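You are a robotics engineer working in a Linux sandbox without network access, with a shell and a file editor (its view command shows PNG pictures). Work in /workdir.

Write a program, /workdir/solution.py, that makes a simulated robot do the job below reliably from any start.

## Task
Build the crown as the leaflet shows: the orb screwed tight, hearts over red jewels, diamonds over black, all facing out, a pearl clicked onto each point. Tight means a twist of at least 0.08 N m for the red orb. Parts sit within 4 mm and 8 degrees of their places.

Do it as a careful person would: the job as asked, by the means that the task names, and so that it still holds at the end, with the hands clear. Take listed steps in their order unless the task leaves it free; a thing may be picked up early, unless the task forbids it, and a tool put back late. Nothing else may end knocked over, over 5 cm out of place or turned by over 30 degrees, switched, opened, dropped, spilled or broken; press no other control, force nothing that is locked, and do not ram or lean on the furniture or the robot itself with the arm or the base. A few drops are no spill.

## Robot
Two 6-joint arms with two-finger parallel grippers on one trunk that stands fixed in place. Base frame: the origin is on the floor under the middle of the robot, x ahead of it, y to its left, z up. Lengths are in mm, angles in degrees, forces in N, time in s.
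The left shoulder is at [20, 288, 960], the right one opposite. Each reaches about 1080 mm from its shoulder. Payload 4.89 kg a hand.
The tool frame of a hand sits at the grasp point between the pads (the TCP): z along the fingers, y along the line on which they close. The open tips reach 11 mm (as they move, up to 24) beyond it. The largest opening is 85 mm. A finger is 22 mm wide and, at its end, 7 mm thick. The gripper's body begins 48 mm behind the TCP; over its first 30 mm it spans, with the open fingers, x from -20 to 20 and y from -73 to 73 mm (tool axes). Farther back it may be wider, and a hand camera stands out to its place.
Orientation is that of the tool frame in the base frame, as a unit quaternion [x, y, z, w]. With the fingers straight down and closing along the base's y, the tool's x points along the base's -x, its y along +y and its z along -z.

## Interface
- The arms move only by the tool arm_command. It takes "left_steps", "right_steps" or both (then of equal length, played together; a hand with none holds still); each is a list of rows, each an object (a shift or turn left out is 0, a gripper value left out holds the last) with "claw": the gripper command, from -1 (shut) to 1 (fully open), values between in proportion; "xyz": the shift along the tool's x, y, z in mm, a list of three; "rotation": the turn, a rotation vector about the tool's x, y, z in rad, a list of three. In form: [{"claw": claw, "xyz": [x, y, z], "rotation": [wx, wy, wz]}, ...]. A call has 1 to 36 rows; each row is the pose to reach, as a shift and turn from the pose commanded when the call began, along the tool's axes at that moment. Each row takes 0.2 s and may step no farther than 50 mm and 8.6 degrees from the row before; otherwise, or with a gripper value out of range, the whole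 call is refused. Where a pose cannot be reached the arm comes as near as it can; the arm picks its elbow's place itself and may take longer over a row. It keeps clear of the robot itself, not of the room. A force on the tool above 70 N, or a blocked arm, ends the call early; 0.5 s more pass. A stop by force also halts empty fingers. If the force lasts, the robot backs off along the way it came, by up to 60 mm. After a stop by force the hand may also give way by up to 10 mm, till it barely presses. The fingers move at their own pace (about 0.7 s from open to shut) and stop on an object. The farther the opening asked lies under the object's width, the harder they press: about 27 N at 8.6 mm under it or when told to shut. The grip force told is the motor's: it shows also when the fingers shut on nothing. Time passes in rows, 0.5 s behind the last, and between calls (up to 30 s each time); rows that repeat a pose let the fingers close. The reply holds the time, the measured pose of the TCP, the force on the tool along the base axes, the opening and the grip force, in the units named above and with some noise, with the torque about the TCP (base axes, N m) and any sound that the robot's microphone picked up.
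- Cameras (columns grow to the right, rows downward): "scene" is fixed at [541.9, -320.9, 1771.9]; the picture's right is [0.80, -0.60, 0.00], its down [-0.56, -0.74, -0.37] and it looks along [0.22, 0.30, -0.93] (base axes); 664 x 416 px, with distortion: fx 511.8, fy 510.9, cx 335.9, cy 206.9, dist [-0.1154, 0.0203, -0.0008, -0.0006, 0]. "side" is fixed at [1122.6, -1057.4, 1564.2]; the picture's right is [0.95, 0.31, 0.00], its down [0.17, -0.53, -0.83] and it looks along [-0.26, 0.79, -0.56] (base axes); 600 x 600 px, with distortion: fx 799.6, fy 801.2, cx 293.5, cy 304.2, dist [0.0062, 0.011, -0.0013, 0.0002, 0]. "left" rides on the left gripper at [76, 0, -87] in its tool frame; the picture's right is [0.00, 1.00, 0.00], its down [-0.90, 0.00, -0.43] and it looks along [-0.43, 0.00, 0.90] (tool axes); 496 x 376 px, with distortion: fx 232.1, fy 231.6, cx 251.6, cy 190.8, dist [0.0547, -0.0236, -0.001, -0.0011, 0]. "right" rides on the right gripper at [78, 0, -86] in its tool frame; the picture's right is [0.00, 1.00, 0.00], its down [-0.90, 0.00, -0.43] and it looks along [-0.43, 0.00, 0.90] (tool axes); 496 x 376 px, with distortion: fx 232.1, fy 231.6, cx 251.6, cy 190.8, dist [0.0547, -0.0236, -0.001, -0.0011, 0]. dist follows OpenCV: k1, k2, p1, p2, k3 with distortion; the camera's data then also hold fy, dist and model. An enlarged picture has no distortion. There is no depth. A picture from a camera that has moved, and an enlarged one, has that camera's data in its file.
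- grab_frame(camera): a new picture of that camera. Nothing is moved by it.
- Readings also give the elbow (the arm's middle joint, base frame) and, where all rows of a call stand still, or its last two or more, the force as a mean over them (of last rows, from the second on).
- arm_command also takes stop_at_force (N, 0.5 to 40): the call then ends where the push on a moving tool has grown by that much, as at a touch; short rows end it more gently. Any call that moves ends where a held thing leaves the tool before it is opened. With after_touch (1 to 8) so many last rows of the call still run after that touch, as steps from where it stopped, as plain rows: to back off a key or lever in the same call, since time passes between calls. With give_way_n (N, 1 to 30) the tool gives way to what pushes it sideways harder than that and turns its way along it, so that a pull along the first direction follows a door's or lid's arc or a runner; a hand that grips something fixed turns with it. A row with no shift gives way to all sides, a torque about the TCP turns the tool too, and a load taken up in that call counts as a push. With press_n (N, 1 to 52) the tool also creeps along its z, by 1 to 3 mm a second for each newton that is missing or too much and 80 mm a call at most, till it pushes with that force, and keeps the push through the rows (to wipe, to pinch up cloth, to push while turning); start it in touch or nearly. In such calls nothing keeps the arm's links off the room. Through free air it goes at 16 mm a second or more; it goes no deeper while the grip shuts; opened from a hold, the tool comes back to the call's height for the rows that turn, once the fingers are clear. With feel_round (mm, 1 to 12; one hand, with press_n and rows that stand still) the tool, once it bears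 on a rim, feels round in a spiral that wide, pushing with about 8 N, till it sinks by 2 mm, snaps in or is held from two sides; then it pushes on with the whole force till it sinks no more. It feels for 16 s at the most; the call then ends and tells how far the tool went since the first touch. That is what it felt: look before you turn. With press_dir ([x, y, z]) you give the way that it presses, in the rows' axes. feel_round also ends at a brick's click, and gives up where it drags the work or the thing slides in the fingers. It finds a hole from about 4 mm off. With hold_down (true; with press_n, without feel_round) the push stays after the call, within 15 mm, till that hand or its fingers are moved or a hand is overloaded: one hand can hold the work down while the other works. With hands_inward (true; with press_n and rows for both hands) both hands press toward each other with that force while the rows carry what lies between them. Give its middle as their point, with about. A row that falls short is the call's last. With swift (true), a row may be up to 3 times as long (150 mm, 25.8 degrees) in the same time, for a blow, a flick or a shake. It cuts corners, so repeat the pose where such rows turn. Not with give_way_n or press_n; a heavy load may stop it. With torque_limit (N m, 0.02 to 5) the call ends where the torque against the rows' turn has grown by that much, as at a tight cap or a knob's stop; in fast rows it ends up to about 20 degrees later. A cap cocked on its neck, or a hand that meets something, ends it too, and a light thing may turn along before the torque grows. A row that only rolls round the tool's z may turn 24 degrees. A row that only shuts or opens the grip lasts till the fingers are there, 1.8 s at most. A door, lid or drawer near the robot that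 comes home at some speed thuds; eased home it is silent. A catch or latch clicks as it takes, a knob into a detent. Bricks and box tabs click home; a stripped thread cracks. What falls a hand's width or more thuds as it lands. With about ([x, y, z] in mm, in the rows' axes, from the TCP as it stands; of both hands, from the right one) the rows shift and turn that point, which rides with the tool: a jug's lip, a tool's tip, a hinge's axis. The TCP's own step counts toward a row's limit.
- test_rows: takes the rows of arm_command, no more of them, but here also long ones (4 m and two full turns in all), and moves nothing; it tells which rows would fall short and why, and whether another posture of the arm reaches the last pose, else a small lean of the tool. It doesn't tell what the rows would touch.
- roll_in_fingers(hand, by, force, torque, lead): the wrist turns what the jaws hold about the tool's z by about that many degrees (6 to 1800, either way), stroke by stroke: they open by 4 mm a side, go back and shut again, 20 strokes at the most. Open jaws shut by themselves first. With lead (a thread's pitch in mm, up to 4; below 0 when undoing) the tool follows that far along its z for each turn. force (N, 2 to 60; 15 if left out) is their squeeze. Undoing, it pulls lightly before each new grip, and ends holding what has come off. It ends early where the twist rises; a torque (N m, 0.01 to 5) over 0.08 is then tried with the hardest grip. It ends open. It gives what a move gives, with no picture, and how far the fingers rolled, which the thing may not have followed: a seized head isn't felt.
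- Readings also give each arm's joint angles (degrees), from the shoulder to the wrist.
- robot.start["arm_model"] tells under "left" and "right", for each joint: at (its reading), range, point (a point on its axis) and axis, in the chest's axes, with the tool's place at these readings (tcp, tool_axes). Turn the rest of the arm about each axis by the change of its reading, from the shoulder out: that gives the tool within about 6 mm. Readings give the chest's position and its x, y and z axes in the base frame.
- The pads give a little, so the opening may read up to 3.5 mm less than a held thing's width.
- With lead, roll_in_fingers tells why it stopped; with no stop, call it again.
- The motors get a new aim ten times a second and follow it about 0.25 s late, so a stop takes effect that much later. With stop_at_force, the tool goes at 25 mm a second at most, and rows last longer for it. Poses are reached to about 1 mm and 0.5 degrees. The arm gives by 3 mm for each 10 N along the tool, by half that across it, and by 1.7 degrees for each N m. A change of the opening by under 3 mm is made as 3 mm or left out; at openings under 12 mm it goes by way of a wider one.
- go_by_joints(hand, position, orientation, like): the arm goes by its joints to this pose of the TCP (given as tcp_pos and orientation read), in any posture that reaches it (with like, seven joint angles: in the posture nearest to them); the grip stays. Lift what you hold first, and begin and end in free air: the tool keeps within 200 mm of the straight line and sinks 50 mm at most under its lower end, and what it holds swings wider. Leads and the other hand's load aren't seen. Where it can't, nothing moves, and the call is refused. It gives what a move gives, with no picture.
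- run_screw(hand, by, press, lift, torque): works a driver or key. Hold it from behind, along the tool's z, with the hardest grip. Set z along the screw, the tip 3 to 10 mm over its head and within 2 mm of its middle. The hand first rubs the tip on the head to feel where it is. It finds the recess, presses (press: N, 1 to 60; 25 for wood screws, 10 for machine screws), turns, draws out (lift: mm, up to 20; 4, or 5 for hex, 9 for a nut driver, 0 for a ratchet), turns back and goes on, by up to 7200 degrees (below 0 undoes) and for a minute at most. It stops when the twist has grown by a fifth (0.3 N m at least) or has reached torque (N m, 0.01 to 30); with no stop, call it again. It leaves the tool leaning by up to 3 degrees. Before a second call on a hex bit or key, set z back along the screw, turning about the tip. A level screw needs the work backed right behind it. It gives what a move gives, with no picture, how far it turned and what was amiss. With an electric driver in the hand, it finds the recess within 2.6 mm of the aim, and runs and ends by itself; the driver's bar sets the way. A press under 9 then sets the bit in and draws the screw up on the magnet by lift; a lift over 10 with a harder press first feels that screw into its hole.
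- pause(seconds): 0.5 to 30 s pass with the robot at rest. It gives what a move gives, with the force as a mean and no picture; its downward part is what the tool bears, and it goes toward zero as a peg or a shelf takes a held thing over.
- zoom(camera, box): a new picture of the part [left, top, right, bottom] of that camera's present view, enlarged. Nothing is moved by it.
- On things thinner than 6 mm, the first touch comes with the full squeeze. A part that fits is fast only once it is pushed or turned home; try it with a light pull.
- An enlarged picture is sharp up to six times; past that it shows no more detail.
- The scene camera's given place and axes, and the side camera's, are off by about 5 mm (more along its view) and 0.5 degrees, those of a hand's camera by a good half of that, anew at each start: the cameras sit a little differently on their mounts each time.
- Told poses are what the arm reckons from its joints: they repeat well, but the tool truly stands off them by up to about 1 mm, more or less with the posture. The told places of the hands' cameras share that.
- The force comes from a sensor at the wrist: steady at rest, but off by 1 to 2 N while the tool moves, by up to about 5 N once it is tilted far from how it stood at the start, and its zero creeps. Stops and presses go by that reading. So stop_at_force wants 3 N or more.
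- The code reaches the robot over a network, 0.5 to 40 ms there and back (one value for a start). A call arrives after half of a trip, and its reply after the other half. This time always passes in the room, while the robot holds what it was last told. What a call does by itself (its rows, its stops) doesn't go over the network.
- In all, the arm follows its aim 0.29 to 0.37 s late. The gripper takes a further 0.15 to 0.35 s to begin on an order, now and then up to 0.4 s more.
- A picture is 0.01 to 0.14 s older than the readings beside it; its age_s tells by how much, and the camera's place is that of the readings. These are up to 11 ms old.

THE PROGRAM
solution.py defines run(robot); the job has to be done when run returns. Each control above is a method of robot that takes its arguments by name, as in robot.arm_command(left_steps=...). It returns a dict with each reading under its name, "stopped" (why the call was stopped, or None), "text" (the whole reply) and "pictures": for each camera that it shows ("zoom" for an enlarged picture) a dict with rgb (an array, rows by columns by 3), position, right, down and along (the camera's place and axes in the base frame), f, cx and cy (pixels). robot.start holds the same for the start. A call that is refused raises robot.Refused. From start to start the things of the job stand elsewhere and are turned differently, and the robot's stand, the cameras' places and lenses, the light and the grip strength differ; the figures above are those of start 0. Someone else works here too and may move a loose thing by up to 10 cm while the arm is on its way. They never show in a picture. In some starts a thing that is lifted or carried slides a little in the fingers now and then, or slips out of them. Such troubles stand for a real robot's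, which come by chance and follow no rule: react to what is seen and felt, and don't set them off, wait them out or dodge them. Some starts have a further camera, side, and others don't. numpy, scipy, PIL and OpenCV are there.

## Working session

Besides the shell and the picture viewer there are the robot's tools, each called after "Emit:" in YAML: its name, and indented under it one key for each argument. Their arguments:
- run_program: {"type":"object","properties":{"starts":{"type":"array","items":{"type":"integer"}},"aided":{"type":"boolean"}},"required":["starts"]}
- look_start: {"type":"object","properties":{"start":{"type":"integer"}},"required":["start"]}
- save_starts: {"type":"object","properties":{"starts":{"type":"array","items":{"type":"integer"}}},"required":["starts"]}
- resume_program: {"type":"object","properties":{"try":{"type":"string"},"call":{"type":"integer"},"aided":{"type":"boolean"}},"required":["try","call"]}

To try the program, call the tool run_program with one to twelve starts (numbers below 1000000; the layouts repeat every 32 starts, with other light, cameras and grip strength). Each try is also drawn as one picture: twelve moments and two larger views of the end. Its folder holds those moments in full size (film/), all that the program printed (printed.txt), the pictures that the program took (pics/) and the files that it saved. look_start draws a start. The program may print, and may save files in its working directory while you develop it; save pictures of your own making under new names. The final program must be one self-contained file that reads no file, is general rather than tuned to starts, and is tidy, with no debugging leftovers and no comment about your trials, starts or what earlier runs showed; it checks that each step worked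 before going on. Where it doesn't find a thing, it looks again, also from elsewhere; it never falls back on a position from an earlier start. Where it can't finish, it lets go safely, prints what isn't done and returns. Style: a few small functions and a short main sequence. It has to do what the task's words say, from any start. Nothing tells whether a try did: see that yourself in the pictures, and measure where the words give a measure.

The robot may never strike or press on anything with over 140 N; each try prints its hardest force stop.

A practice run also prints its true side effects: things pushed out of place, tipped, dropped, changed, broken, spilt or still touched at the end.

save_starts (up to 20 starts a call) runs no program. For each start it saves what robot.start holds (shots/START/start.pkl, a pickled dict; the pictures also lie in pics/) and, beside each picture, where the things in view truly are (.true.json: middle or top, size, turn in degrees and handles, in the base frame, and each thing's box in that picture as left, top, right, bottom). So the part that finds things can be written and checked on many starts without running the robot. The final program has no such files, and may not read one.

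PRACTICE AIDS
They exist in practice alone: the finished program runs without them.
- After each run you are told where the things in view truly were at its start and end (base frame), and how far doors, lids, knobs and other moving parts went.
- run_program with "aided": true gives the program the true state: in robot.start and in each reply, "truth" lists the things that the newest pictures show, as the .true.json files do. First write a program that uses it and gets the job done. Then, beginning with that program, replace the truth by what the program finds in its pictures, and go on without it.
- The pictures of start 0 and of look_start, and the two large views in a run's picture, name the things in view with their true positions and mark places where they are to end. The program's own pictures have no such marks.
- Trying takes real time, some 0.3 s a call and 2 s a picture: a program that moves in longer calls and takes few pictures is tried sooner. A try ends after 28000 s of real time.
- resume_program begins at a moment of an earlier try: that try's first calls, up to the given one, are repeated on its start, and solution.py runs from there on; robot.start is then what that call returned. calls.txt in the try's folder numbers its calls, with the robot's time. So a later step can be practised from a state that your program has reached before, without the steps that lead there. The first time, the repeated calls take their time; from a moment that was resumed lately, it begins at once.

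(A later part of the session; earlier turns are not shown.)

```bash
cd /workdir && cat src/d_sight.py src/e_hand.py
```

```text
# ---------------------------------------------------------------- pictures

# For each material the bounds of green / red, of blue / green and of the brightness.
MATERIALS = {
    "cloth": ((1.08, 9), (0.45, 1.0), (15, 300)),
    "gold": ((0.3, 9), (0, 0.38), (15, 300)),
    "wood": ((0.45, 0.85), (0, 0.7), (25, 300)),
    "red": ((0, 0.45), (0.45, 9), (25, 300)),
    "glossy red": ((0, 0.8), (0.45, 9), (25, 300)),
    "white": ((0.78, 1.1), (0.68, 1.2), (75, 300)),
    "pale": ((0.72, 1.1), (0.62, 1.2), (45, 300)),
    "pad": ((0.78, 1.1), (0.68, 1.2), (45, 300)),
}


def likeness(rgb, material):
    """How much these colours are those of the material, from 0 to 1."""
    red, green, blue = np.moveaxis(rgb + 4, -1, 0)
    result = 1.0
    for value, (low, high), soft in zip((green / red, blue / green, rgb.max(-1)), MATERIALS[material], (0.1, 0.14, 20)):
        result = result * np.clip(np.minimum(value - low if low else soft, high - value) / soft + 0.5, 0, 1)
    return result


class Picture:
    def __init__(self, data):
        self.rgb = cv2.GaussianBlur(data["rgb"].astype(np.float32), (0, 0), 0.6)
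        self.view = shift(*data["position"])
        self.view[:3, :3] = np.transpose([data["right"], data["down"], data["along"]])
        self.focal, self.middle = np.array([data["f"], data.get("fy", data["f"])]), np.array([data["cx"], data["cy"]])
        self.distortion = data.get("dist", np.zeros(5))
        self.hidden = np.zeros(self.rgb.shape[:2], np.uint8)

    def project(self, points):
        seen = (points - place(self.view)) @ self.view[:3, :3]
        flat = np.clip(seen[..., :2] / np.maximum(seen[..., 2:], 1), -1.3, 1.3)
        square = (flat ** 2).sum(-1, keepdims=True)
        k1, k2, p1, p2, _ = self.distortion
        bent = flat * (1 + k1 * square + k2 * square ** 2 + 2 * flat @ [[p2], [p1]]) + square * [p2, p1]
        return bent * self.focal + self.middle

    def sample(self, pixels):
        """The colours at a table of pixel places; black outside the picture."""
        return cv2.remap(self.rgb, pixels.astype(np.float32), None, cv2.INTER_LINEAR)

    def shows(self, points, material):
        """For each of a table of points, how much it looks like the material."""
        return likeness(self.sample(self.project(np.array(points, ndmin=3))), material)

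    def hide(self, pose, pieces, margin=3):
        """Marks the pixels that these pieces cover as telling nothing about other things."""
        for piece in pieces:
            hull = cv2.convexHull(self.project(carry(pose, piece)).round().astype(np.int32))
            cv2.polylines(cv2.fillConvexPoly(self.hidden, hull, 1), [hull], True, 1, 2 * margin)

    def covers(self, pixels):
        return cv2.remap(self.hidden, np.array(pixels, np.float32, ndmin=3), None, cv2.INTER_NEAREST) > 0


class Map:
    """A picture redrawn as a map of the level at some height over the table."""

    def __init__(self, picture, height, middle=(770, 0), extent=(500, 750), step=2.0):
        xs, ys = [np.arange(m - e, m + e, step) for m, e in zip(middle, extent)]
        self.points = np.stack(np.meshgrid(xs, ys, [TABLE + height], indexing="ij"), -1)[:, :, 0]
        self.rgb, self.step = picture.sample(picture.project(self.points)), step

    def mask(self, material):
        return likeness(self.rgb, material).astype(np.float32)

    def mean(self, material, zone, size, angle=0):
        """For each place, the material's share of the zone(x, y) laid there at this angle."""
        span = np.arange(-(size // self.step), size // self.step + 1) * self.step
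        grid = carry(yaw(-angle), box(span, span, [0])).reshape(len(span), len(span), 3)
        kernel = zone(grid[..., 0], grid[..., 1]).astype(np.float32)
        return cv2.filter2D(self.mask(material), -1, kernel / kernel.sum(), borderType=cv2.BORDER_CONSTANT)

    def ring(self, material, inner, outer):
        return self.mean(material, lambda x, y: (inner <= np.hypot(x, y)) & (np.hypot(x, y) <= outer), outer)

    def peaks(self, score, least, spacing):
        """The cells of the highest scores, best first."""
        score, found = score.copy(), []
        while score.max() > least:
            found.append(np.unravel_index(score.argmax(), score.shape))
            score[norm(self.points - self.points[found[-1]], axis=-1) < spacing] = 0
        return found


def outline(picture, pose, pieces):
    """Points round the pieces' joint outline: their places on the thing, outward directions and piece numbers."""
    hulls, samples = [], []
    for number, piece in enumerate(pieces):
        pixels = picture.project(carry(pose, piece))
        ring = cv2.convexHull(pixels.astype(np.float32), returnPoints=False)[:, 0]
        sides = pixels[np.roll(ring, -1)] - pixels[ring]
        lengths = norm(sides, axis=1)
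        outward = sides[:, ::-1] * [1, -1] / np.maximum(lengths, 1e-9)[:, None]
        hulls.append((outward, (pixels[ring] * outward).sum(1)))
        along = np.interp(np.arange(1, lengths.sum(), 3), np.r_[0, lengths.cumsum()], np.arange(len(ring) + 1))
        side, part = along.astype(int), along[:, None] % 1
        points = piece[ring[side]] * (1 - part) + piece[np.roll(ring, -1)[side]] * part
        samples.append(np.c_[points, outward[side], np.full(len(side), number)])
    samples = np.vstack(samples)
    beyond = picture.project(carry(pose, samples[:, :3])) + samples[:, 3:5]
    keep = ((beyond > 5) & (beyond < np.array(picture.rgb.shape[1::-1]) - 5)).all(1)
    keep &= ~picture.covers(beyond)[0]
    for outward, offsets in hulls:
        keep &= (beyond @ outward.T - offsets).max(1) > 0
    return samples[keep, :3], samples[keep, 3:5], samples[keep, 5].astype(int)


OFFSETS = np.arange(-45, 45.1, 0.5)
BLURS = ((14, 10, 7, 5), (5, 3.5, 2.5, 1.8), (1.8, 1.4, 1.1, 1.0))  # how far, in pixels, an edge draws the outline


def edges_across(picture, pixels, outward, materials, depth):
    """For each outline point and each of OFFSETS: how well an edge there suits the border of its material.

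    The colours on the two sides of an edge are taken depth steps away from it.
    """
    strips = picture.sample(pixels[:, None] + OFFSETS[:, None] * outward[:, None])
    change = norm(gaussian_filter1d(strips, 2, axis=1, order=1), axis=-1)
    body = np.zeros_like(change)
    for material in set(materials):
        rows = materials == material
        body[rows] = likeness(strips[rows], material) * strips[rows].max(-1)
    inner, outer = np.roll(body, depth, axis=1), np.roll(body, -depth, axis=1)
    suits = np.clip(2 * (inner - outer) / (inner + outer + 20), 0, 1)
    peak = (change >= np.roll(change, 1, axis=1)) & (change > np.roll(change, -1, axis=1))
    foremost = change / (maximum_filter1d(change, 2 * depth, axis=1) + 0.01)
    return peak * foremost * change ** 2 / (change ** 2 + 1.5) * (0.1 + 0.9 * suits)


def settle(picture, model, moved, step, stages):
    """Draws the outline of the model at the pose moved(step) onto the edges near it."""
    pieces, materials = zip(*model)
    depth = int(np.clip(2 * picture.focal[0] / norm(place(moved(step)) - place(picture.view)), 5, 16))
    for blurs in stages:
        points, outward, numbers = outline(picture, moved(step), pieces)
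        if len(points) < 20:
            return 0.0, step
        pixels = picture.project(carry(moved(step), points))
        slopes = np.array([((picture.project(carry(moved(step + nudge), points)) - pixels) * outward).sum(1)
                           for nudge in 0.01 * np.eye(6)]).T / 0.01
        edges, change = edges_across(picture, pixels, outward, np.array(materials)[numbers], depth), np.zeros(6)
        for blur in np.repeat(blurs, 5):
            pull = edges * np.exp(-0.5 * ((OFFSETS - (slopes @ change)[:, None]) / blur) ** 2)
            weight = 0.3 / blur ** 2 / (pull.sum(1) + 0.3)
            change = np.linalg.solve((slopes.T * (weight * pull.sum(1))) @ slopes + np.eye(6),
                                     slopes.T @ (weight * (pull @ OFFSETS)) - step)
        step = step + change
    return pull.max(1).mean(), step


def fit(picture, pose, model, spread, pivot=(0, 0, 0), tries=8):
    """The pose near the given one that best lays the model's outline on edges, and the share that lies on them.

    spread tells how unsure the given pose is: along its axes, and about them through the pivot.
    """
    def moved(step):
        return pose @ shift(*(pivot + step[:3] * spread[:3])) @ spin(step[3:] * spread[3:]) @ inv(shift(*pivot))

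    starts = np.r_[np.zeros((1, 6)), np.random.default_rng(0).normal(size=(4 * tries, 6))]
    results = [settle(picture, model, moved, start, BLURS) for start in starts[:tries]]
    results += [settle(picture, model, moved, start, BLURS[-1:]) for start in starts[:4 * tries - 4]]
    share, step = max(results, key=lambda result: result[0] - 0.002 * result[1] @ result[1])
    return moved(step), share


# ---------------------------------------------------------------- a hand

class Hand:
    def __init__(self, robot, name):
        self.robot, self.name, self.side = robot, name, 1 if name == "left" else -1
        self.held, self.clicked = None, False
        self.read(robot.start)
        self.aim = self.pose
        self.lens = Picture(robot.start["pictures"][name])
        self.mount = inv(self.pose) @ self.lens.view

    def read(self, reply):
        self.pose = shift(*reply[self.name + "_tcp_pos"])
        self.pose[:3, :3] = Rotation.from_quat(reply[self.name + "_orientation"]).as_matrix()
        self.width, self.clicked = reply[self.name + "_width"], self.clicked or "snap" in reply["text"]
        self.force, self.torque = np.array(reply[self.name + "_force"]), np.array(reply[self.name + "_wrist_torque"])

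    def rides_on(self, other):
        return self is other

    def follow(self, poses, opening=None, **limits):
        """Runs through the poses; tells whether one of the limits ended the run."""
        claw = {} if opening is None else {"claw": opening / 42.5 - 1}
        for first in range(0, len(poses), 21):
            steps = [inv(self.aim) @ pose for pose in poses[first:first + 21]]
            rows = [{"xyz": place(s).tolist(), "rotation": np.radians(rotvec(s)).tolist(), **claw} for s in steps]
            reply = self.robot.arm_command(**{self.name + "_steps": rows}, **limits)
            self.read(reply)
            if reply["stopped"] or "out of reach" in reply["text"]:
                self.aim = self.pose
                if limits and reply["stopped"] and "left the tool" not in reply["stopped"]:
                    return True
                raise Trouble(f"the {self.name} hand was stopped: {reply['stopped'] or 'out of reach'}")
            self.aim = poses[first + len(steps) - 1]
        return False

    def move(self, goal, step=30.0, **limits):
        return self.follow(between(self.side, self.aim, goal, step) + [goal], **limits)

    def grip(self, opening):
        self.follow([self.aim], opening)

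    def feel(self, force):
        """Pushes straight down, feeling round in a small spiral till the held part finds its hole."""
        self.read(self.robot.arm_command(**{self.name + "_steps": [{}, {}]}, press_n=force, feel_round=3,
                                         press_dir=(-self.aim[2, :3]).tolist()))
        self.aim = self.pose

    def gap(self, pose, opening, obstacles):
        """How near the hand at this pose comes to the obstacles (a tree of points), with its load, were that to slide down."""
        gap = clearance(self.side, pose, opening, obstacles.data)
        if self.held:
            load = carry(pose @ self.held.local, CLOUDS[self.held.kind][::5])
            sag = 35 if self.held.kind in HEIGHT else 0
            gap = min(gap, obstacles.query(np.vstack([load - [0, 0, part * sag] for part in (0, 0.33, 0.67, 1)]))[0].min())
        return gap

    def travel(self, goal, cloud, opening=None):
        """Goes to the goal by the lowest way that is well clear of the cloud."""
        obstacles, width = cKDTree(cloud), max(self.width, opening or 0)
        ends = [(end, min(self.gap(end, width, obstacles), 25)) for end in (self.aim, goal)]
        for (wanted, growth), lift in itertools.product(((22, 0.15), (10, 0.04)), range(0, 301, 30)):
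            corners = [self.aim] + [raised(end, np.clip(PARK_HEIGHT - end[2, 3], 0, lift)) for end, _ in ends] + [goal]
            way = [within_reach(self.side, pose) for a, b in zip(corners, corners[1:]) for pose in between(self.side, a, b)]
            if all(self.gap(pose, width, obstacles)
                   > min(wanted, *[gap - 3 + growth * norm(place(pose) - place(end)) for end, gap in ends]) for pose in way):
                self.follow(way + way[-1:], opening)
                self.aim = self.pose
                return
        raise Trouble(f"there is no free way for the {self.name} hand")

    def park(self, cloud):
        home = shift(380, 500 * self.side, PARK_HEIGHT) @ pointing(0, 0)
        if norm(place(home) - place(self.pose)) > 5:
            self.travel(home, cloud)

    def look(self, points, margin):
        """An enlarged picture of these points and of some mm round them."""
        self.lens.view = self.pose @ self.mount
        pixels = self.lens.project(np.vstack([np.add(points, corner) for corner in margin * np.r_[np.eye(3), -np.eye(3)]]))
        size = self.lens.rgb.shape[1::-1]
        low, high = np.clip(pixels.min(0), 0, size), np.clip(pixels.max(0), 0, size)
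        if (high - low).min() < 10:
            raise Trouble(f"the {self.name} camera is looking elsewhere")
        reply = self.robot.zoom(camera=self.name, box=np.r_[low, high].round().astype(int).tolist())
        picture = Picture(reply["pictures"]["zoom"])
        picture.view = self.lens.view
        return picture

    def calibrate(self):
        """Finds how the camera really sits, from where it sees the open fingers."""
        picture = self.look(carry(self.pose, np.vstack([piece for piece, _ in MODELS["pads"]])), 12)
        seen, share = fit(picture, self.pose, MODELS["pads"], (5, 4, 7, 0.3, 0.3, 0.3), tries=60)
        if share > 0.3:
            self.mount = inv(seen) @ picture.view
```

```bash
cd /workdir && cat src/f_find.py src/g_bench.py
```

```text
# ---------------------------------------------------------------- finding things

KIT_SPREAD = 560.0  # what lies farther from the band belongs to another kit


def spot_things(picture):
    """The band, the blocks and the loose balls, roughly, from a picture of the table."""
    def off_block(x, y):
        return np.maximum(abs(x) - 105, abs(y) - 36)

    things, level = [], Map(picture, RIM)
    for cell in level.peaks(level.ring("red", 16, 50) * level.ring("gold", 72, 90), 0.05, 2000):
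        things.append(Thing("band", shift(*level.points[cell][:2], TABLE)))
    for kind, material, height, shine in (("orb", "red", RADIUS["orb"], 0), ("pearl", "white", FOOT["pearl"], 1.6)):
        level, size = Map(picture, height), RADIUS[kind]
        score = level.ring(material, 0, 0.7 * size) - 2 * level.ring(material, size + 4, size + 9)
        score *= level.ring("cloth", size + 3, size + 10)
        score *= cv2.GaussianBlur(level.rgb[..., 2], (0, 0), 1.5) > shine * cv2.GaussianBlur(level.rgb[..., 2], (0, 0), 7)
        things += [Thing(kind, shift(*level.points[cell])) for cell in level.peaks(score, 0.35, 2 * size)]
    level, angles = Map(picture, 10, step=3.0), range(0, 180, 4)
    scores = np.array([level.mean("wood", lambda x, y: off_block(x, y) < 0, 130, angle)
                       * level.mean("cloth", lambda x, y: abs(off_block(x, y) - 8) < 6, 130, angle) for angle in angles])
    for cell in level.peaks(scores.max(0), 0.58, 90)[:2]:
        things.append(Thing("block", shift(*level.points[cell][:2], TABLE) @ yaw(angles[scores.argmax(0)[cell]])))
    return [thing for thing in things if norm(place(thing.pose) - place(things[0].pose)) < KIT_SPREAD]


def spot_changes(picture, earlier, kind, things):
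    """Places where something of a part's colour has turned up since the earlier picture, the plainest first."""
    changes = copy.deepcopy(picture)
    hide_alike(changes, kind, things, 3)
    changes.rgb *= ((norm(picture.rgb - earlier.rgb, axis=-1) > 20) & (changes.hidden == 0))[..., None]
    level = Map(changes, 15)
    return [level.points[cell] for cell in level.peaks(level.ring(COLOUR[kind], 0, RADIUS.get(kind, 15)), 0.15, 80)[:3]]


def hide_alike(picture, kind, things, margin):
    """Hides the known things that have the colour of a part of this kind."""
    for thing in things:
        if thing.kind == "band":
            picture.hide(thing.pose, SHAPES["band"][-1:] if kind == "orb" else SHAPES["band"][:-1], margin)
        elif COLOUR.get(thing.kind) == COLOUR[kind]:
            picture.hide(thing.pose, SHAPES[thing.kind], margin)


def walls(table):
    """A cloud along the far edges of the table, where a wall may stand."""
    corners = cv2.boxPoints(cv2.minAreaRect(table[:, :2].astype(np.float32)))
    cloud = []
    for a, b in zip(corners, np.roll(corners, 1, axis=0)):
        if abs(azimuth((a + b) / 2 - corners.mean(0))) < 72:
            cloud += [[*spot, TABLE + height] for spot in np.linspace(1.5 * a - 0.5 * b, 1.5 * b - 0.5 * a, 60)
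                      for height in range(0, 750, 50) if norm(spot) < 1300]
    return np.reshape(cloud, (-1, 3))


def spot_clutter(picture, things):
    """A cloud over whatever else stands on the table, and the places where the cloth lies open."""
    level = Map(picture, 0, step=4.0)
    cloth = cv2.morphologyEx((level.mask("cloth") > 0.3).astype(np.uint8), cv2.MORPH_OPEN, np.ones((3, 3)))
    table = cv2.fillConvexPoly(np.zeros_like(cloth), cv2.convexHull(cv2.findNonZero(cloth)), 1)
    known = np.zeros(picture.rgb.shape[:2], np.uint8)
    for thing in things:
        hull = cv2.convexHull(picture.project(thing.cloud()).round().astype(np.int32))
        cv2.polylines(cv2.fillConvexPoly(known, hull, 1), [hull], True, 1, 10)
    known = cv2.remap(known, picture.project(level.points).astype(np.float32), None, cv2.INTER_NEAREST)
    other = cv2.morphologyEx((1 - cloth) * (1 - known), cv2.MORPH_OPEN, np.ones((3, 3)))
    heights = np.minimum(25 + 2 * level.step * cv2.distanceTransform(other, cv2.DIST_L2, 3), 265)
    inside = (other * cv2.erode(table, np.ones((5, 5))))[::2, ::2] > 0
    room = level.step * cv2.distanceTransform(cloth, cv2.DIST_L2, 3)
    clutter = (level.points + heights[..., None] * [0, 0, 1])[::2, ::2][inside]
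    return np.r_[clutter, walls(level.points[table > 0])], level.points[::5, ::5][room[::5, ::5] > 50]


def settle_on(picture, thing, spread, least, pivot=(0, 0, 0), tries=8, model=None):
    """Corrects the thing's pose from the picture, or raises Trouble if it is not there."""
    pose, share = fit(picture, thing.pose, model or MODELS[thing.kind], spread, pivot, tries)
    if share < least:
        thing.seen = False
        raise Trouble(f"the {thing.kind} is not where it was expected")
    thing.pose = pose


def find_band(hand, band, riders, spread):
    """Corrects the band's pose; the riders are the things that stand on it or are held before it."""
    picture = hand.look(carry(band.pose, lathe((88, RIM), (88, 22))), 5 + 2 * spread)
    picture.hide(hand.pose, hand_pieces(hand.width)[:10])
    band.pose = levelled(band.pose)
    if spread > 3:
        settle_on(picture, band, (spread, spread, 1, 0.2, 0.2, 0.5), 0.15, (0, 0, RIM), tries=12)
        frame = np.r_[box([71], np.linspace(-10, 10, 5), [RIM]), box([73.5, 76.5, 79.5], [-10.4, 10.4], [RIM])]
        turns = np.arange(-30, 30)
        marks = np.array([np.vstack([carry(band.pose @ yaw(turn + a), frame) for a in range(0, 360, 60)]) for turn in turns])
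        bright = (picture.shows(marks, "gold") * picture.sample(picture.project(marks)).max(-1)).mean(1)
        band.pose = band.pose @ yaw(turns[bright.argmax()])
    for thing in riders:
        picture.hide(thing.pose, SHAPES[thing.kind])
    settle_on(picture, band, (2, 2, 1, 0.2, 0.2, 3), 0.35, (0, 0, RIM), tries=4)
    return picture


def read_jewels(picture, band):
    """Turns the band's frame so that its x points at a red jewel."""
    votes = 0
    for index in range(6):
        jewel = slot_pose(band.pose, index) @ shift(12, 0, -16)
        sight = carry(inv(jewel), place(picture.view))
        if sight[0] > 0.15 * norm(sight):
            votes += (-1) ** index * (2 * picture.shows(carry(jewel, box([0], [-2, 0, 2], [-2, 0, 2])), "red").mean() - 1)
    if abs(votes) < 0.4:
        raise Trouble("the jewels cannot be told apart")
    band.pose = band.pose @ yaw(0 if votes > 0 else 60)


def shows_back(picture, pose):
    """Whether the side of a point that its x leaves is plain gold, without an emblem."""
    return picture.shows(carry(pose, box([3], [-3, 0, 3], [11, 14, 17])), "gold").mean() > 0.5


def read_block(picture, block):
    """The points that stand in the block: their outlines tell their kind, their emblems the way they face."""
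    points = []
    for x in (-BLOCK_PITCH, 0, BLOCK_PITCH):
        seat = block.pose @ shift(x, 0, BLOCK_SEAT)
        seat = seat @ yaw(0 if carry(inv(seat), place(picture.view))[0] > 0 else 180)
        fits = {kind: fit(picture, seat, MODELS[kind], (1.5, 1.5, 0.5, 1, 1, 1), tries=2) for kind in HEIGHT}
        kind = max(fits, key=lambda kind: fits[kind][1])
        pose, share = fits[kind]
        if share > 0.3:
            points.append(Thing(kind, seat @ yaw(180 * shows_back(picture, pose)), block))
    return points


def find_ball(hand, ball):
    """Corrects the pose of a loose ball; one that neither stands nor lies on the table is taken to be upside down."""
    kind, picture = ball.kind, hand.look(place(ball.pose), 42)
    size, material = RADIUS[kind], MODELS[kind][0][1]
    picture.hide(hand.pose, hand_pieces(hand.width)[:4], 0)
    level = Map(picture, place(ball.pose)[2] - TABLE, place(ball.pose)[:2], (45, 45), 1.0)
    cells = level.peaks(level.ring(material, 0, size) - level.ring(material, size + 3, size + 8), 0.4, 20)
    rough = min([level.points[cell] for cell in cells], key=lambda p: norm(p - place(ball.pose)), default=place(ball.pose))
    middle, roundness = fit(picture, shift(*rough), MODELS[kind][:1], (4, 4, 8, 1, 1, 1), tries=6)
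    sight = place(middle) - place(picture.view)

    def resting(height):
        return shift(*(place(picture.view) + sight * (TABLE + height - picture.view[2, 3]) / sight[2]))

    fits = [fit(picture, resting(FOOT[kind]), MODELS[kind], (1.5, 1.5, 0.7, 0.1, 0.1, 0.1), tries=2)]
    fits += [fit(picture, resting(size) @ yaw(a) @ pitch(LYING[kind]), MODELS[kind], (0.7, 1.5, 1.5, 10, 0.5, 0.1), tries=1)
             for a in range(0, 360, 20)]
    pose, share = max(fits, key=lambda result: result[1] + 0.04 * result[0][:3, 2] @ ball.pose[:3, 2])
    upturned = resting(size) @ pitch(180)
    if picture.shows(carry(upturned, lathe((0.8 * FOOT_RADIUS[kind], -FOOT[kind]))), "gold").mean() > 0.7 > share:
        pose = upturned
    elif roundness > 0.45 and (share < 0.35 or middle[2, 3] > TABLE + FOOT[kind] + 3 and share < 0.6):
        pose = shift(*place(middle)) @ pitch(180)
    elif share < 0.35:
        raise Trouble(f"the {kind} is not where it was expected")
    ball.pose = pose


def put_on_table(picture, point):
    """A picture tells distance poorly, so a point that seems to lie about on the table is moved along the line of sight onto it."""
    height, sight = point.cloud()[:, 2].min() - TABLE, carry(point.pose, [0, 0, 25]) - place(picture.view)
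    if height < 4:
        point.pose = shift(*(-sight * height / sight[2])) @ point.pose


def find_point(hand, point, least=0.25):
    """Corrects the pose of a point that stands in a slot or lies about; returns the picture."""
    picture = hand.look(carry(point.pose, np.vstack(SHAPES[point.kind])), 10)
    if fallen(point):
        picture.hide(hand.pose, hand_pieces(hand.width)[:4])
        settle_on(picture, point, (2, 2, 2, 2, 3, 3), least, (0, 0, 25), model=MODELS["whole " + point.kind])
        put_on_table(picture, point)
    else:
        settle_on(picture, point, (2, 2, 1, 1.5, 1.5, 2), least)
    point.seen = True
    return picture


def colour_mask(picture, kind, things, scale):
    """How much each pixel speaks for a stray point, or for a stray ball's middle; scale is in pixels per mm."""
    hide_alike(picture, kind, things, int(scale) + 1)
    mask = (likeness(picture.rgb, COLOUR[kind]) * (1 - 0.4 * picture.hidden)).astype(np.float32)
    if kind in HEIGHT:
        return mask
    span = np.arange(-int(1.4 * RADIUS[kind] * scale), int(1.4 * RADIUS[kind] * scale) + 1) / (RADIUS[kind] * scale)
    disc, ring = np.hypot(span, span[:, None]) < 1, abs(np.hypot(span, span[:, None]) - 1.25) < 0.15
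    return cv2.filter2D(mask, -1, disc / disc.sum() - ring / ring.sum())


def rim_marks(kind, out):
    """Points round a point's outline, that far outside it."""
    levels = [(-out, -TAB - out), (8, -TAB - out), (8, -out), (32.8, -out), *PROFILE[kind][1:], (-out, HEIGHT[kind] + out)]
    half = np.vstack([np.linspace((0, a + out, b), (0, c + out, d), 3, endpoint=False) for (a, b), (c, d) in zip(levels, levels[1:])])
    return np.r_[half, half * [1, -1, 1]]


def match_colour(pictures, kind, spot, things):
    """Searches all poses near the spot for the one at which a stray part covers just its own colour in all pictures."""
    def colour(points):
        return np.mean([cv2.remap(mask, picture.project(points).astype(np.float32), None, cv2.INTER_LINEAR)
                        for picture, mask in zip(pictures, masks)], axis=0) * (points[..., 2] > TABLE - 3)

    masks = [colour_mask(picture, kind, things, picture.focal[0] / norm(spot - place(picture.view))) for picture in pictures]
    marks, weights, middle = np.zeros((1, 3)), np.ones(1), np.array([0, 0, 20 * (kind in HEIGHT)])
    if kind in HEIGHT:
        marks = np.r_[rim_marks(kind, -1), rim_marks(kind, 4)] - middle
        weights = np.repeat([2, -0.8], len(marks) // 2) / len(marks)
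    random = np.random.default_rng(0)
    places = random.uniform([*spot[:2] - 100, TABLE], [*spot[:2] + 100, TABLE + 90], (600, 600, 3))
    places, turns = places.reshape(-1, 3)[np.argsort(-colour(places).ravel())[:2000]], Rotation.random(2000, 0)
    for size in np.geomspace(1, 0.02, 26):
        parents = np.arange(12 * len(places)) // 12
        steps = size * random.normal(size=(len(parents), 6)) * (np.arange(len(parents)) % 12 > 0)[:, None]
        places, turns = places[parents] + 6 * steps[:, :3], Rotation.from_rotvec(0.4 * steps[:, 3:]) * turns[parents]
        scores = colour(places[:, None] + marks @ turns.inv().as_matrix()) @ weights
        best = scores.reshape(-1, 12).argmax(1) + np.arange(0, len(scores), 12)
        best = best[np.argsort(-scores[best])[:int(0.82 * len(best)) + 4]]
        places, turns = places[best], turns[best]
    if scores.max() < 0.4:
        raise Trouble(f"the stray {kind} cannot be made out")
    pose = shift(*places[0]) @ (spin(turns[0].as_rotvec(degrees=True)) @ shift(*-middle) if kind in HEIGHT else pitch(180))
    return Thing(kind, pose @ yaw(180 * (pose[2, 0] < 0)))


def find_pin(hand, point):
    """Corrects the pose of a mounted point, and with it the band's, from over its pin."""
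    top = (0, 0, HEIGHT[point.kind] - PIN)
    before, band = carry(point.pose, top), point.parent
    picture = hand.look(before, 24)
    picture.hide(hand.pose, hand_pieces(hand.width)[:4])
    picture.hide(hand.held.pose, SHAPES["pearl"])
    seen = Thing(point.kind, levelled(point.pose, RIM))
    band.seen = False
    settle_on(picture, seen, (3, 3, 0.3, 1, 1, 1.5), 0.3, top, 12)
    band.pose = shift(*(carry(seen.pose, top) - before)[:2]) @ band.pose
    band.seen = True


def likely_slides(picture, point):
    """A few guesses at how a point has slid and turned between the pads, by where its collar and its wings show."""
    (wing, wing_top), top = PROFILE[point.kind][1], HEIGHT[point.kind] - PIN
    ring, steps = lathe((1, 0), count=12), np.array([1.2, 3, 6, 10])
    gold = np.r_[ring * 4.4 + [0, 0, top], box([0], np.r_[wing - steps, steps - wing], [wing_top + 1])]
    bare = np.r_[ring[abs(ring[:, 0]) > 0.6] * 6.6 + [0, 0, top - 1], box([0], np.r_[wing + steps, -steps - wing], [wing_top / 2])]
    spread = np.ones((1, int(1.5 * picture.focal[0] / 100) * 2 + 1))
    wide, plain = cv2.dilate(likeness(picture.rgb, "gold"), spread), likeness(picture.rgb, "gold")
    slides, options = box([0], np.arange(-18, 19), np.arange(-44, 20, 2)), []
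    for turn in np.arange(-60, 61, 1.5):
        turned = shift(z=25) @ spin([turn, 0, 0]) @ shift(z=-25)
        marks = np.r_[gold, bare]
        pixels = picture.project(carry(point.pose, carry(turned, marks) + slides[:, None])).astype(np.float32)
        seen = np.where(marks[:, 2] > 20, *[cv2.remap(mask, pixels, None, cv2.INTER_LINEAR) for mask in (plain, wide)])
        scores = seen @ np.r_[np.ones(len(gold)), -np.ones(len(bare))] - 0.01 * (norm(slides, axis=1) + abs(turn))
        options.append((scores.max(), shift(*slides[scores.argmax()]) @ turned))
    guesses = []
    for _, slide in sorted(options, key=lambda option: -option[0]):
        if all(differs(slide, guess, 100, 5) for guess in guesses):
            guesses.append(slide)
    return guesses[:3]


def wing_ends(picture, pose, kind):
    """How well the gold along a held point's edge ends where this pose says that it does."""
    pixels = picture.project(carry(pose, np.vstack(SHAPES[kind]) * [0, 1, 1]))
    ends, steps = pixels[[pixels[:, 1].argmin(), pixels[:, 1].argmax()]], np.linspace(-2, 2, 21)
    strips = ends[:, None] + 0.025 * steps[:, None] * (ends[::-1] - ends)[:, None]
    return (likeness(picture.sample(strips), "gold") * steps * np.exp(-steps ** 2 / 2)).mean()


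def find_held_ball(hand):
    """The pads keep a ball midway between them, but it may slide along them and turn about them."""
    ball, model = hand.held, MODELS[hand.held.kind]
    ball.local = shift(y=-ball.local[1, 3]) @ ball.local
    picture = hand.look(place(ball.pose), FOOT[ball.kind] + 16)
    picture.hide(hand.pose, hand_pieces(hand.width - 2)[:2], 4)
    square = yaw(azimuth(ball.local[1, :3]) - 90)
    unmoved = fit(picture, ball.pose @ square, model, (0.3, 0.2, 0.3, 0.5, 1, 0.1), tries=1)[1]
    pose = fit(picture, ball.pose @ square, model[:1], (2.5, 0.2, 2.5, 0.1, 0.1, 0.1), tries=6)[0]
    pose, share = fit(picture, pose, model, (0.1, 0.1, 0.1, 1, 12, 0.1), tries=8)
    if share > max(0.35, unmoved + 0.15):
        ball.pose = pose @ inv(square)


def find_hanging_point(hand):
    """A point that is pinched by its collar shows its face to the camera, and may swing and spin."""
    point = hand.held
    picture = hand.look(carry(point.pose, np.vstack(SHAPES[point.kind])), 20)
    picture.hide(hand.pose, hand_pieces(hand.width)[:4])
    settle_on(picture, point, (1.5, 1, 1.5, 2, 8, 5), 0.35, collar(point.kind), 20, MODELS["whole " + point.kind])


def find_held_point(hand):
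    """The pads keep the plate flat, with or without its raised emblem between them, but it may slide."""
    point = hand.held
    point.pose = point.pose @ shift(inv(point.local)[0, 3] - np.clip(hand.width / 2 - 2, 0, 1))
    picture = hand.look(carry(point.pose, np.vstack(SHAPES[point.kind])), 16)
    fits = [fit(picture, point.pose @ slide, MODELS["held " + point.kind], (0.3, 1.5, 3, 2, 0.4, 0.6), (0, 0, 25), 3)
            for slide in [np.eye(4)] + likely_slides(picture, point)]
    pose, share = fits[np.argmax([share + 0.03 * (rank < 2) for rank, (_, share) in enumerate(fits)])]
    if share < 0.4:
        raise Trouble(f"the {point.kind} in the fingers cannot be made out")
    pivot = shift(*collar(point.kind))
    swings = {turn: pose @ pivot @ spin([turn, 0, 0]) @ inv(pivot) for turn in np.arange(-12, 12.1, 0.2)}
    point.pose = swings[max(swings, key=lambda turn: wing_ends(picture, swings[turn], point.kind) - abs(turn) / 1200)]


def find_held(hand):
    (find_held_ball if hand.held.kind in RADIUS else find_hanging_point if hangs(hand.held) else find_held_point)(hand)


class Bench:
    """The two hands, and what is known of the things on the table."""

    def __init__(self, robot):
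        self.robot, self.hands = robot, [Hand(robot, "left"), Hand(robot, "right")]
        self.things, self.band, self.home, self.tight = [], None, None, False
        self.clutter, self.open_places, self.scene_error = np.zeros((1, 3)), np.zeros((0, 3)), np.zeros(3)
        self.earlier, self.counts = None, collections.Counter()  # of the last look at the table that missed nothing
        self.lost = {}  # for each kind, where a part was last known to be before it went out of sight

    def forget(self, thing):
        self.things.remove(thing)
        self.lost[thing.kind] = [np.array([*place(thing.pose)[:2], TABLE + 20])]

    def is_mounted(self, thing):
        faces_out = thing.local[:2, 0] @ thing.local[:2, 3] > 0
        return thing.rides_on(self.band) and (faces_out or thing.kind not in HEIGHT)

    def mounted(self, *kinds):
        return [thing for thing in self.things if thing.kind in kinds and self.is_mounted(thing)]

    def spare(self, *kinds):
        return [thing for thing in self.things if thing.kind in kinds and not self.is_mounted(thing)]

    def held(self):
        return [hand.held for hand in self.hands if hand.held]

    def obstacles(self, *without):
        return np.vstack([self.clutter] + [thing.cloud() for thing in self.things
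                                           if thing not in without and thing.parent not in self.hands])

    def go(self, hand, goal, opening=None):
        """Sends one hand to the goal, with the other out of its way."""
        self.hands[self.hands[0] is hand].park(self.obstacles())
        hand.travel(goal, self.obstacles(), opening)

    def park(self):
        for hand in self.hands:
            hand.park(self.obstacles())

    def recover(self):
        """After a mishap: lifts the hands straight up, forgets a load that is gone, and doubts where things stand."""
        for hand in self.hands:
            if hand.held and hand.width < 2:
                self.forget(hand.held)
                hand.held = None
            with contextlib.suppress(Trouble, self.robot.Refused):
                hand.move(within_reach(hand.side, raised(hand.aim, np.clip(1000 - hand.aim[2, 3], 0, 120))), step=15)
        if len(self.mounted(*HEIGHT)) < 6 and not self.held():
            for block in self.spare("block"):
                block.seen = False

    def note(self, picture):
        """Takes in the things that a picture of the table shows; returns them."""
        found = []
        for thing in spot_things(picture):
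            if thing.kind in RADIUS and any(norm(np.subtract(*picture.project(np.array([thing.spot, place(other.pose)])))) < 8
                                            for other in self.things if other.kind == thing.kind and other.parent):
                continue
            gaps = {other: norm(other.spot - thing.spot)
                    for other in self.things if other.kind == thing.kind and not other.parent and other not in found}
            known = min(gaps, key=gaps.get, default=None)
            if known is None or gaps[known] > (8 if thing.kind in RADIUS else 150):
                self.things.append(thing)
                known = thing
            elif gaps[known] > 8:
                turn = wrap(azimuth(thing.pose[:3, 0]) - azimuth(known.pose[:3, 0]), 180) * (thing.kind == "block")
                known.pose, known.seen = shift(*(thing.spot - known.spot)) @ known.pose @ yaw(turn), False
            known.spot = thing.spot
            found.append(known)
        return found

    def overview(self):
        """Takes in the scene camera's picture of the table, with the arms out of the way; returns it."""
        self.park()
        picture = Picture(self.robot.grab_frame(camera="scene")["pictures"]["scene"])
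        picture.view = shift(*self.scene_error) @ picture.view
        found = self.note(picture)
        for thing in self.spare(*KIT):
            if thing not in found and not thing.parent:
                self.forget(thing)
        self.clutter, self.open_places = spot_clutter(picture, self.things)
        return picture

    def survey(self):
        """Looks over the table, then closely at whatever is new, has moved or is missing."""
        if self.band is None:
            self.meet_band()
        picture = self.overview()
        if not self.band.seen:
            self.inspect_band()
        for thing in self.spare("block") + self.mounted(*HEIGHT):
            if not thing.seen:
                (self.inspect_block if thing.kind == "block" else self.inspect_point)(thing)
        counts = collections.Counter(thing.kind for thing in self.things) & collections.Counter(KIT)
        for kind in self.counts - counts:
            self.find_stray(kind, picture)
        if not self.counts - counts:
            self.earlier, self.counts = picture, counts

    def meet_band(self):
        """The first close look at the band also shows by how much the scene camera is off."""
        self.overview()
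        for hand in self.hands:
            hand.calibrate()
        if not self.spare("band"):
            self.search("band")
        band = self.spare("band")[0]
        self.inspect_band(band)
        shown, share = fit(self.overview(), band.pose, MODELS["band"], (10, 10, 0.1, 0.1, 0.1, 0.1), tries=30)
        self.scene_error = (place(band.pose) - place(shown)) * [1, 1, 0] * (share > 0.2)
        self.band, self.home, self.things = band, place(levelled(band.pose)), [band]
        band.spot = band.spot + self.scene_error

    def find_stray(self, kind, picture):
        """Looks closely, from three sides, at the places where a missing part may have fallen."""
        for spot in self.lost.get(kind, []) + spot_changes(picture, self.earlier, kind, self.things):
            with contextlib.suppress(Trouble):
                pictures = []
                for heading in (100, -100, 0):
                    hand = self.view(spot, range(heading - 20, heading + 21, 20), 30)
                    pictures.append(hand.look(spot, 115))
                stray = match_colour(pictures, kind, spot, self.things)
                self.things.append(stray)
                self.clutter, self.open_places = spot_clutter(picture, self.things)
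                if kind in RADIUS and stray.pose[2, 3] < TABLE + FOOT[kind] + 3:
                    with contextlib.suppress(Trouble):
                        find_ball(hand, stray)
                return

    def search(self, kind):
        """Looks for a thing that the scene camera does not show, with the hands' cameras."""
        for x, y in ((800, 0), (750, 250), (750, -250), (550, 0), (950, -150)):
            with contextlib.suppress(Trouble):
                hand = self.view(np.array([x, y, TABLE + 80]), range(-60, 61, 20), 10)
                self.note(Picture(self.robot.grab_frame(camera=hand.name)["pictures"][hand.name]))
            if self.spare(kind):
                return
        raise Trouble(f"no {kind} is to be seen")

    def view(self, target, headings, slant):
        """Brings an empty hand's camera to look at the target, at some slant from the vertical."""
        cloud, options = self.obstacles(), []
        for hand, heading, extra in itertools.product(self.hands, headings, (0, 10)):
            tool = pointing(heading, slant + extra - 20)
            eye = target - 250 * pointing(heading, slant + extra)[:3, 2]
            tool = shift(*(eye - place(tool @ hand.mount))) @ tool
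            if not hand.held and clearance(hand.side, tool, 85, cloud) > 20:
                options.append((min(ease(hand.side, tool), 100) - extra - 0.02 * norm(target - shoulder(hand.side)), hand, tool))
        if not options:
            raise Trouble("there is no room to look from")
        _, hand, tool = max(options, key=lambda option: option[0])
        self.go(hand, within_reach(hand.side, tool), 85)
        return hand

    def inspect_band(self, band=None):
        band = band or self.band
        hand = self.view(carry(band.pose, [0, 0, RIM]), range(-45, 46, 15), 48)
        picture = find_band(hand, band, self.mounted("orb", *HEIGHT), 10)
        if not self.mounted(*HEIGHT):
            read_jewels(picture, band)
        band.seen = True

    def inspect_block(self, block):
        heading = wrap(azimuth(block.pose[:3, 0]), 180)
        hand = self.view(carry(block.pose, [0, 0, 30]), [heading + turn for turn in (-35, 35, 145, 215)], 40)
        picture = hand.look(carry(block.pose, np.r_[SHAPES["block"][0], box([-BLOCK_PITCH, BLOCK_PITCH], [0], [112])]), 12)
        settle_on(picture, block, (5, 5, 0.2, 0.1, 0.1, 3), 0.2)
        block.pose = levelled(block.pose)
        self.things = [thing for thing in self.things if thing.parent is not block] + read_block(picture, block)
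        block.seen = True

    def inspect_point(self, point):
        """Looks from elsewhere for a point that was let go in the band, and counts it as fallen if it does not show."""
        heading = azimuth(point.pose[:3, 0])
        hand = self.view(carry(point.pose, [0, 0, 30]), [heading + turn for turn in (-30, 0, 30, 150, 180, 210)], 45)
        try:
            find_point(hand, point, 0.36)
        except Trouble:
            self.forget(point)
```

```bash
cd /workdir && cat src/h_plan.py
```

```text
# ---------------------------------------------------------------- choosing grips

OPENING = {"heart": 18.0, "diamond": 18.0, "orb": 48.0, "pearl": 32.0}
ENTRY = {"heart": TAB, "diamond": TAB, "orb": STUD - WASHER, "pearl": PIN}  # how deep a part goes into or onto its seat
BACK = shift(z=-40)

Move = collections.namedtuple("Move", "value hand thing grip seat")


def point_grips(point):
    """The plate is pinched from aslant, beside the collar, with the camera above looking down along it."""
    for face, tilt in itertools.product((90, -90), (30, 40, 50) if point.kind == "heart" else (20, 25, 15)):
        sin, cos = np.sin(np.radians(tilt)), np.cos(np.radians(tilt))
        height = 31 if point.kind == "heart" else 9 + 11 * sin
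        aside = max(0, (21 - (HEIGHT[point.kind] - 9 - height) * sin) / cos)
        tool = yaw(face) @ shift(aside, 0, height) @ pointing(0, -tilt) @ shift(z=-fingertip(4))
        yield abs(tilt - (30 if point.kind == "heart" else 20)) / 100, point.pose @ tool


def fallen_grips(point, to_mount):
    """A fallen point is pinched with a corner of the pads: by collar or tab, or to be mounted by the collar, tab to camera."""
    holds = list(itertools.product((collar(point.kind), (0, 0, -13)), (1, -1)))
    for (site, way), tilt in itertools.product(holds[:1] if to_mount else holds, (55, 45, 35, 20, 0, -20, -35, -45)):
        margin = 5 / (abs(np.sin(np.radians(tilt))) + np.cos(np.radians(tilt)))
        offset = shift((11 - margin) * np.sign(tilt or -way * site[2]), 0, margin - fingertip(14))
        tool = shift(*carry(point.pose, site)) @ pointing(azimuth(way * point.pose[:3, 2]), -tilt) @ offset
        yield 0.2 * (site[2] > 0) + abs(abs(tilt) - 35) / 200 + 0.1 * (tilt < 0), tool


def steep_grips(point):
    """A point that stands askew is pinched by its faces, wherever its outline comes nearest to the hand."""
    corners = np.vstack(SHAPES[point.kind]) * [0, 1, 1]
    for turn, face in itertools.product(range(0, 360, 12), (90, -90)):
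        tool = spin([turn, 0, 0]) @ yaw(face)
        tool = point.pose @ shift(*corners[(corners @ tool[:3, 2]).argmin()]) @ tool @ shift(z=17 - fingertip(4))
        if headroom(tool, 4) > 2:
            yield 1 - lean(tool) / 180, tool


def ball_grips(ball):
    """A ball is pinched square to its axis, best with the camera on the side of its foot; at a pinch, end to end."""
    size, asides = RADIUS[ball.kind], (0, 7, -7) if askew(ball) or ball.kind == "pearl" and lean(ball.pose) > 20 else (0,)
    for heading, tilt, aside in itertools.product(range(0, 360, 10), (15, 30, 38, 45, 0, -15, -30, -45, -55), asides):
        tool = shift(*place(ball.pose)) @ pointing(heading, tilt) @ shift(aside, 0, 3 + size / 3 - fingertip(2 * size))
        x, y, z = ball.pose[:3, 2] @ tool[:3, :3]
        lift, hold = max(0, 1.5 - headroom(tool, 2 * size)), np.degrees(np.arctan2(-x, -z))
        if abs(y) < 0.3 and lift < (1.5 if aside else 4):
            yield abs(hold - 15) / 150 + 0.3 * (hold < -1) + abs(y) + abs(aside) / 10, raised(tool, lift)
        elif abs(y) > 0.985 and lift < 4 and not aside:
            yield 1, raised(tool, lift) @ shift(y=y * (size - FOOT[ball.kind] - 1) / 2)


def grips(thing, to_mount):
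    if thing.kind in RADIUS:
        return ball_grips(thing)
    if askew(thing):
        return () if to_mount else steep_grips(thing)
    return fallen_grips(thing, to_mount) if fallen(thing) else point_grips(thing)


def opening_for(thing):
    return 24.0 if thing.kind in HEIGHT and not thing.parent else OPENING[thing.kind]


def rating(hand, tool, opening, cloud):
    """How much room the hand has to come to this pose and to leave it: 1 is plenty, below 0 too little."""
    room = min((ease(hand.side, tool, tool @ BACK, raised(tool, 35)) - 1) / 12, (lean(tool) - 123) / 2, 1)
    for pose in (tool, tool @ BACK):
        if room > 0:
            room = min(room, (clearance(hand.side, pose, opening, cloud) - 2) / 8)
    return room


def free_seats(bench, kind):
    """The places on the crown that still want a part of this kind; a ball may sit there at any turn."""
    band = bench.band
    if kind in HEIGHT:
        seats = [Thing(kind, slot_pose(band.pose, index), band) for index in range(kind == "diamond", 6, 2)]
    elif kind == "orb":
        seats = [Thing(kind, band.pose @ shift(z=WASHER + FOOT[kind]), band)]
    else:
        seats = [Thing(kind, point.pose @ shift(z=HEIGHT[point.kind] - PIN + FOOT[kind]), point)
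                 for point in bench.mounted("diamond") + bench.mounted("heart")]
    seats = [seat for seat in seats if all(norm(place(seat.pose) - place(part.pose)) > 20 for part in bench.mounted(kind))]
    return [Thing(kind, seat.pose @ yaw(turn), seat.parent) for seat in seats
            for turn in (range(0, 360, 20) if kind in RADIUS else [0])]


def in_sight(hand, tool, seat, cloud):
    """How clear a view the camera has, past the cloud and the pearl, of the pin that it is meant for; scaled as the ratings."""
    ray = np.linspace(place(raised(tool, PIN + 14) @ hand.mount), carry(seat.pose, [0, 0, -FOOT["pearl"]]), 21)
    past_pearl = norm(ray - place(raised(seat.pose, PIN + 14)), axis=1).min() - RADIUS["pearl"] - 1
    return min(past_pearl, *[norm(cloud - spot, axis=1).min() - 5 for spot in ray[:16]]) / 5


def best_seat(hand, grip, seats, cloud):
    """The seat that leaves a hand with this grip most room, and its rating."""
    best = (0, None)
    for seat in sorted(seats, key=lambda seat: -ease(hand.side, seat.pose @ grip)):
        room = rating(hand, raised(seat.pose @ grip, 6 * fallen(seat)), opening_for(seat), cloud) if best[0] < 1 else 0
        if room > best[0] and seat.kind == "pearl" and seat.parent:
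            room = min(room, in_sight(hand, seat.pose @ grip, seat, cloud))
        best = max(best, (room, seat), key=lambda pair: pair[0])
    return best


def best_move(bench, things, seats):
    """The best way to take one of the things to one of the seats, or None."""
    picks, best = [], None
    for thing in things:
        cloud = bench.obstacles(thing)
        if thing.parent in bench.hands:
            picks.append((1, 0, thing.parent, thing, inv(thing.local), cloud))
            continue
        for hand, (cost, tool) in itertools.product(bench.hands, grips(thing, seats[0].parent is not None)):
            cost += 0.001 * norm(place(tool) - shoulder(hand.side)) + 0.001 * abs(posture(hand.side, tool)[1])
            room = rating(hand, raised(tool, 6 * fallen(thing)), opening_for(thing), cloud)
            picks.append((room, cost, hand, thing, inv(thing.pose) @ tool, cloud))
    for room, cost, hand, thing, grip, cloud in sorted(picks, key=lambda pick: pick[1] - pick[0]):
        if room > 0 and (best is None or room - cost > best.value + 0.1):
            seat_room, seat = best_seat(hand, grip, seats, cloud)
            if seat and (best is None or min(room, seat_room) - cost > best.value):
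                best = Move(min(room, seat_room) - cost, hand, thing, grip, seat)
    return best


def awkward_ball(bench):
    """A ball that rests on something, or a pearl that no hand could reach once all points stand on the band; or None."""
    crown = [seat.cloud() for kind in HEIGHT for seat in free_seats(bench, kind)]
    for ball in bench.spare(*RADIUS):
        if askew(ball):
            return ball
        if crown and ball.kind == "pearl":
            cloud = np.vstack([bench.obstacles(ball, *bench.spare(*HEIGHT))] + crown)
            if not any(rating(hand, tool, OPENING["pearl"], cloud) > 0.2 for _, tool in ball_grips(ball) for hand in bench.hands):
                return ball
    return None


def arc(tool, middle, turn, slide=(0, 0, 0)):
    """Rows that take the tool clockwise round the vertical through the middle, which may slide meanwhile."""
    return [shift(*(middle + np.multiply(part, slide))) @ yaw(-part * turn) @ inv(shift(*middle)) @ tool
            for part in np.linspace(0, 1, int((turn + 2 * norm(slide)) / 8) + 2)]


def orb_grip(bench, turn, slide):
    """An empty hand and its grip, in the orb's frame, from which it can move the mounted orb that far; or None."""
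    orb, options = bench.mounted("orb")[0], []
    middle, cloud = place(orb.pose), bench.obstacles(orb)
    for hand, tilt, heading in itertools.product(bench.hands, (0, 12, 24, 36), range(0, 360, 10)):
        tool = shift(*middle) @ pointing(heading, tilt) @ shift(z=-15)
        way = arc(tool, middle, turn, slide)
        room = 0 if hand.held else min(ease(hand.side, *way[::3], way[-1]) / 12, 1)
        if room > 0 and posture(hand.side, tool)[1] - turn > -ROLL_LIMIT:
            room = min(room, rating(hand, tool, 42, cloud), rating(hand, way[-1], 42, bench.clutter))
            if room > 0:
                options.append((room - tilt / 100, hand, inv(shift(*middle)) @ tool))
    return max(options, key=lambda option: option[0])[1:] if options else None
```

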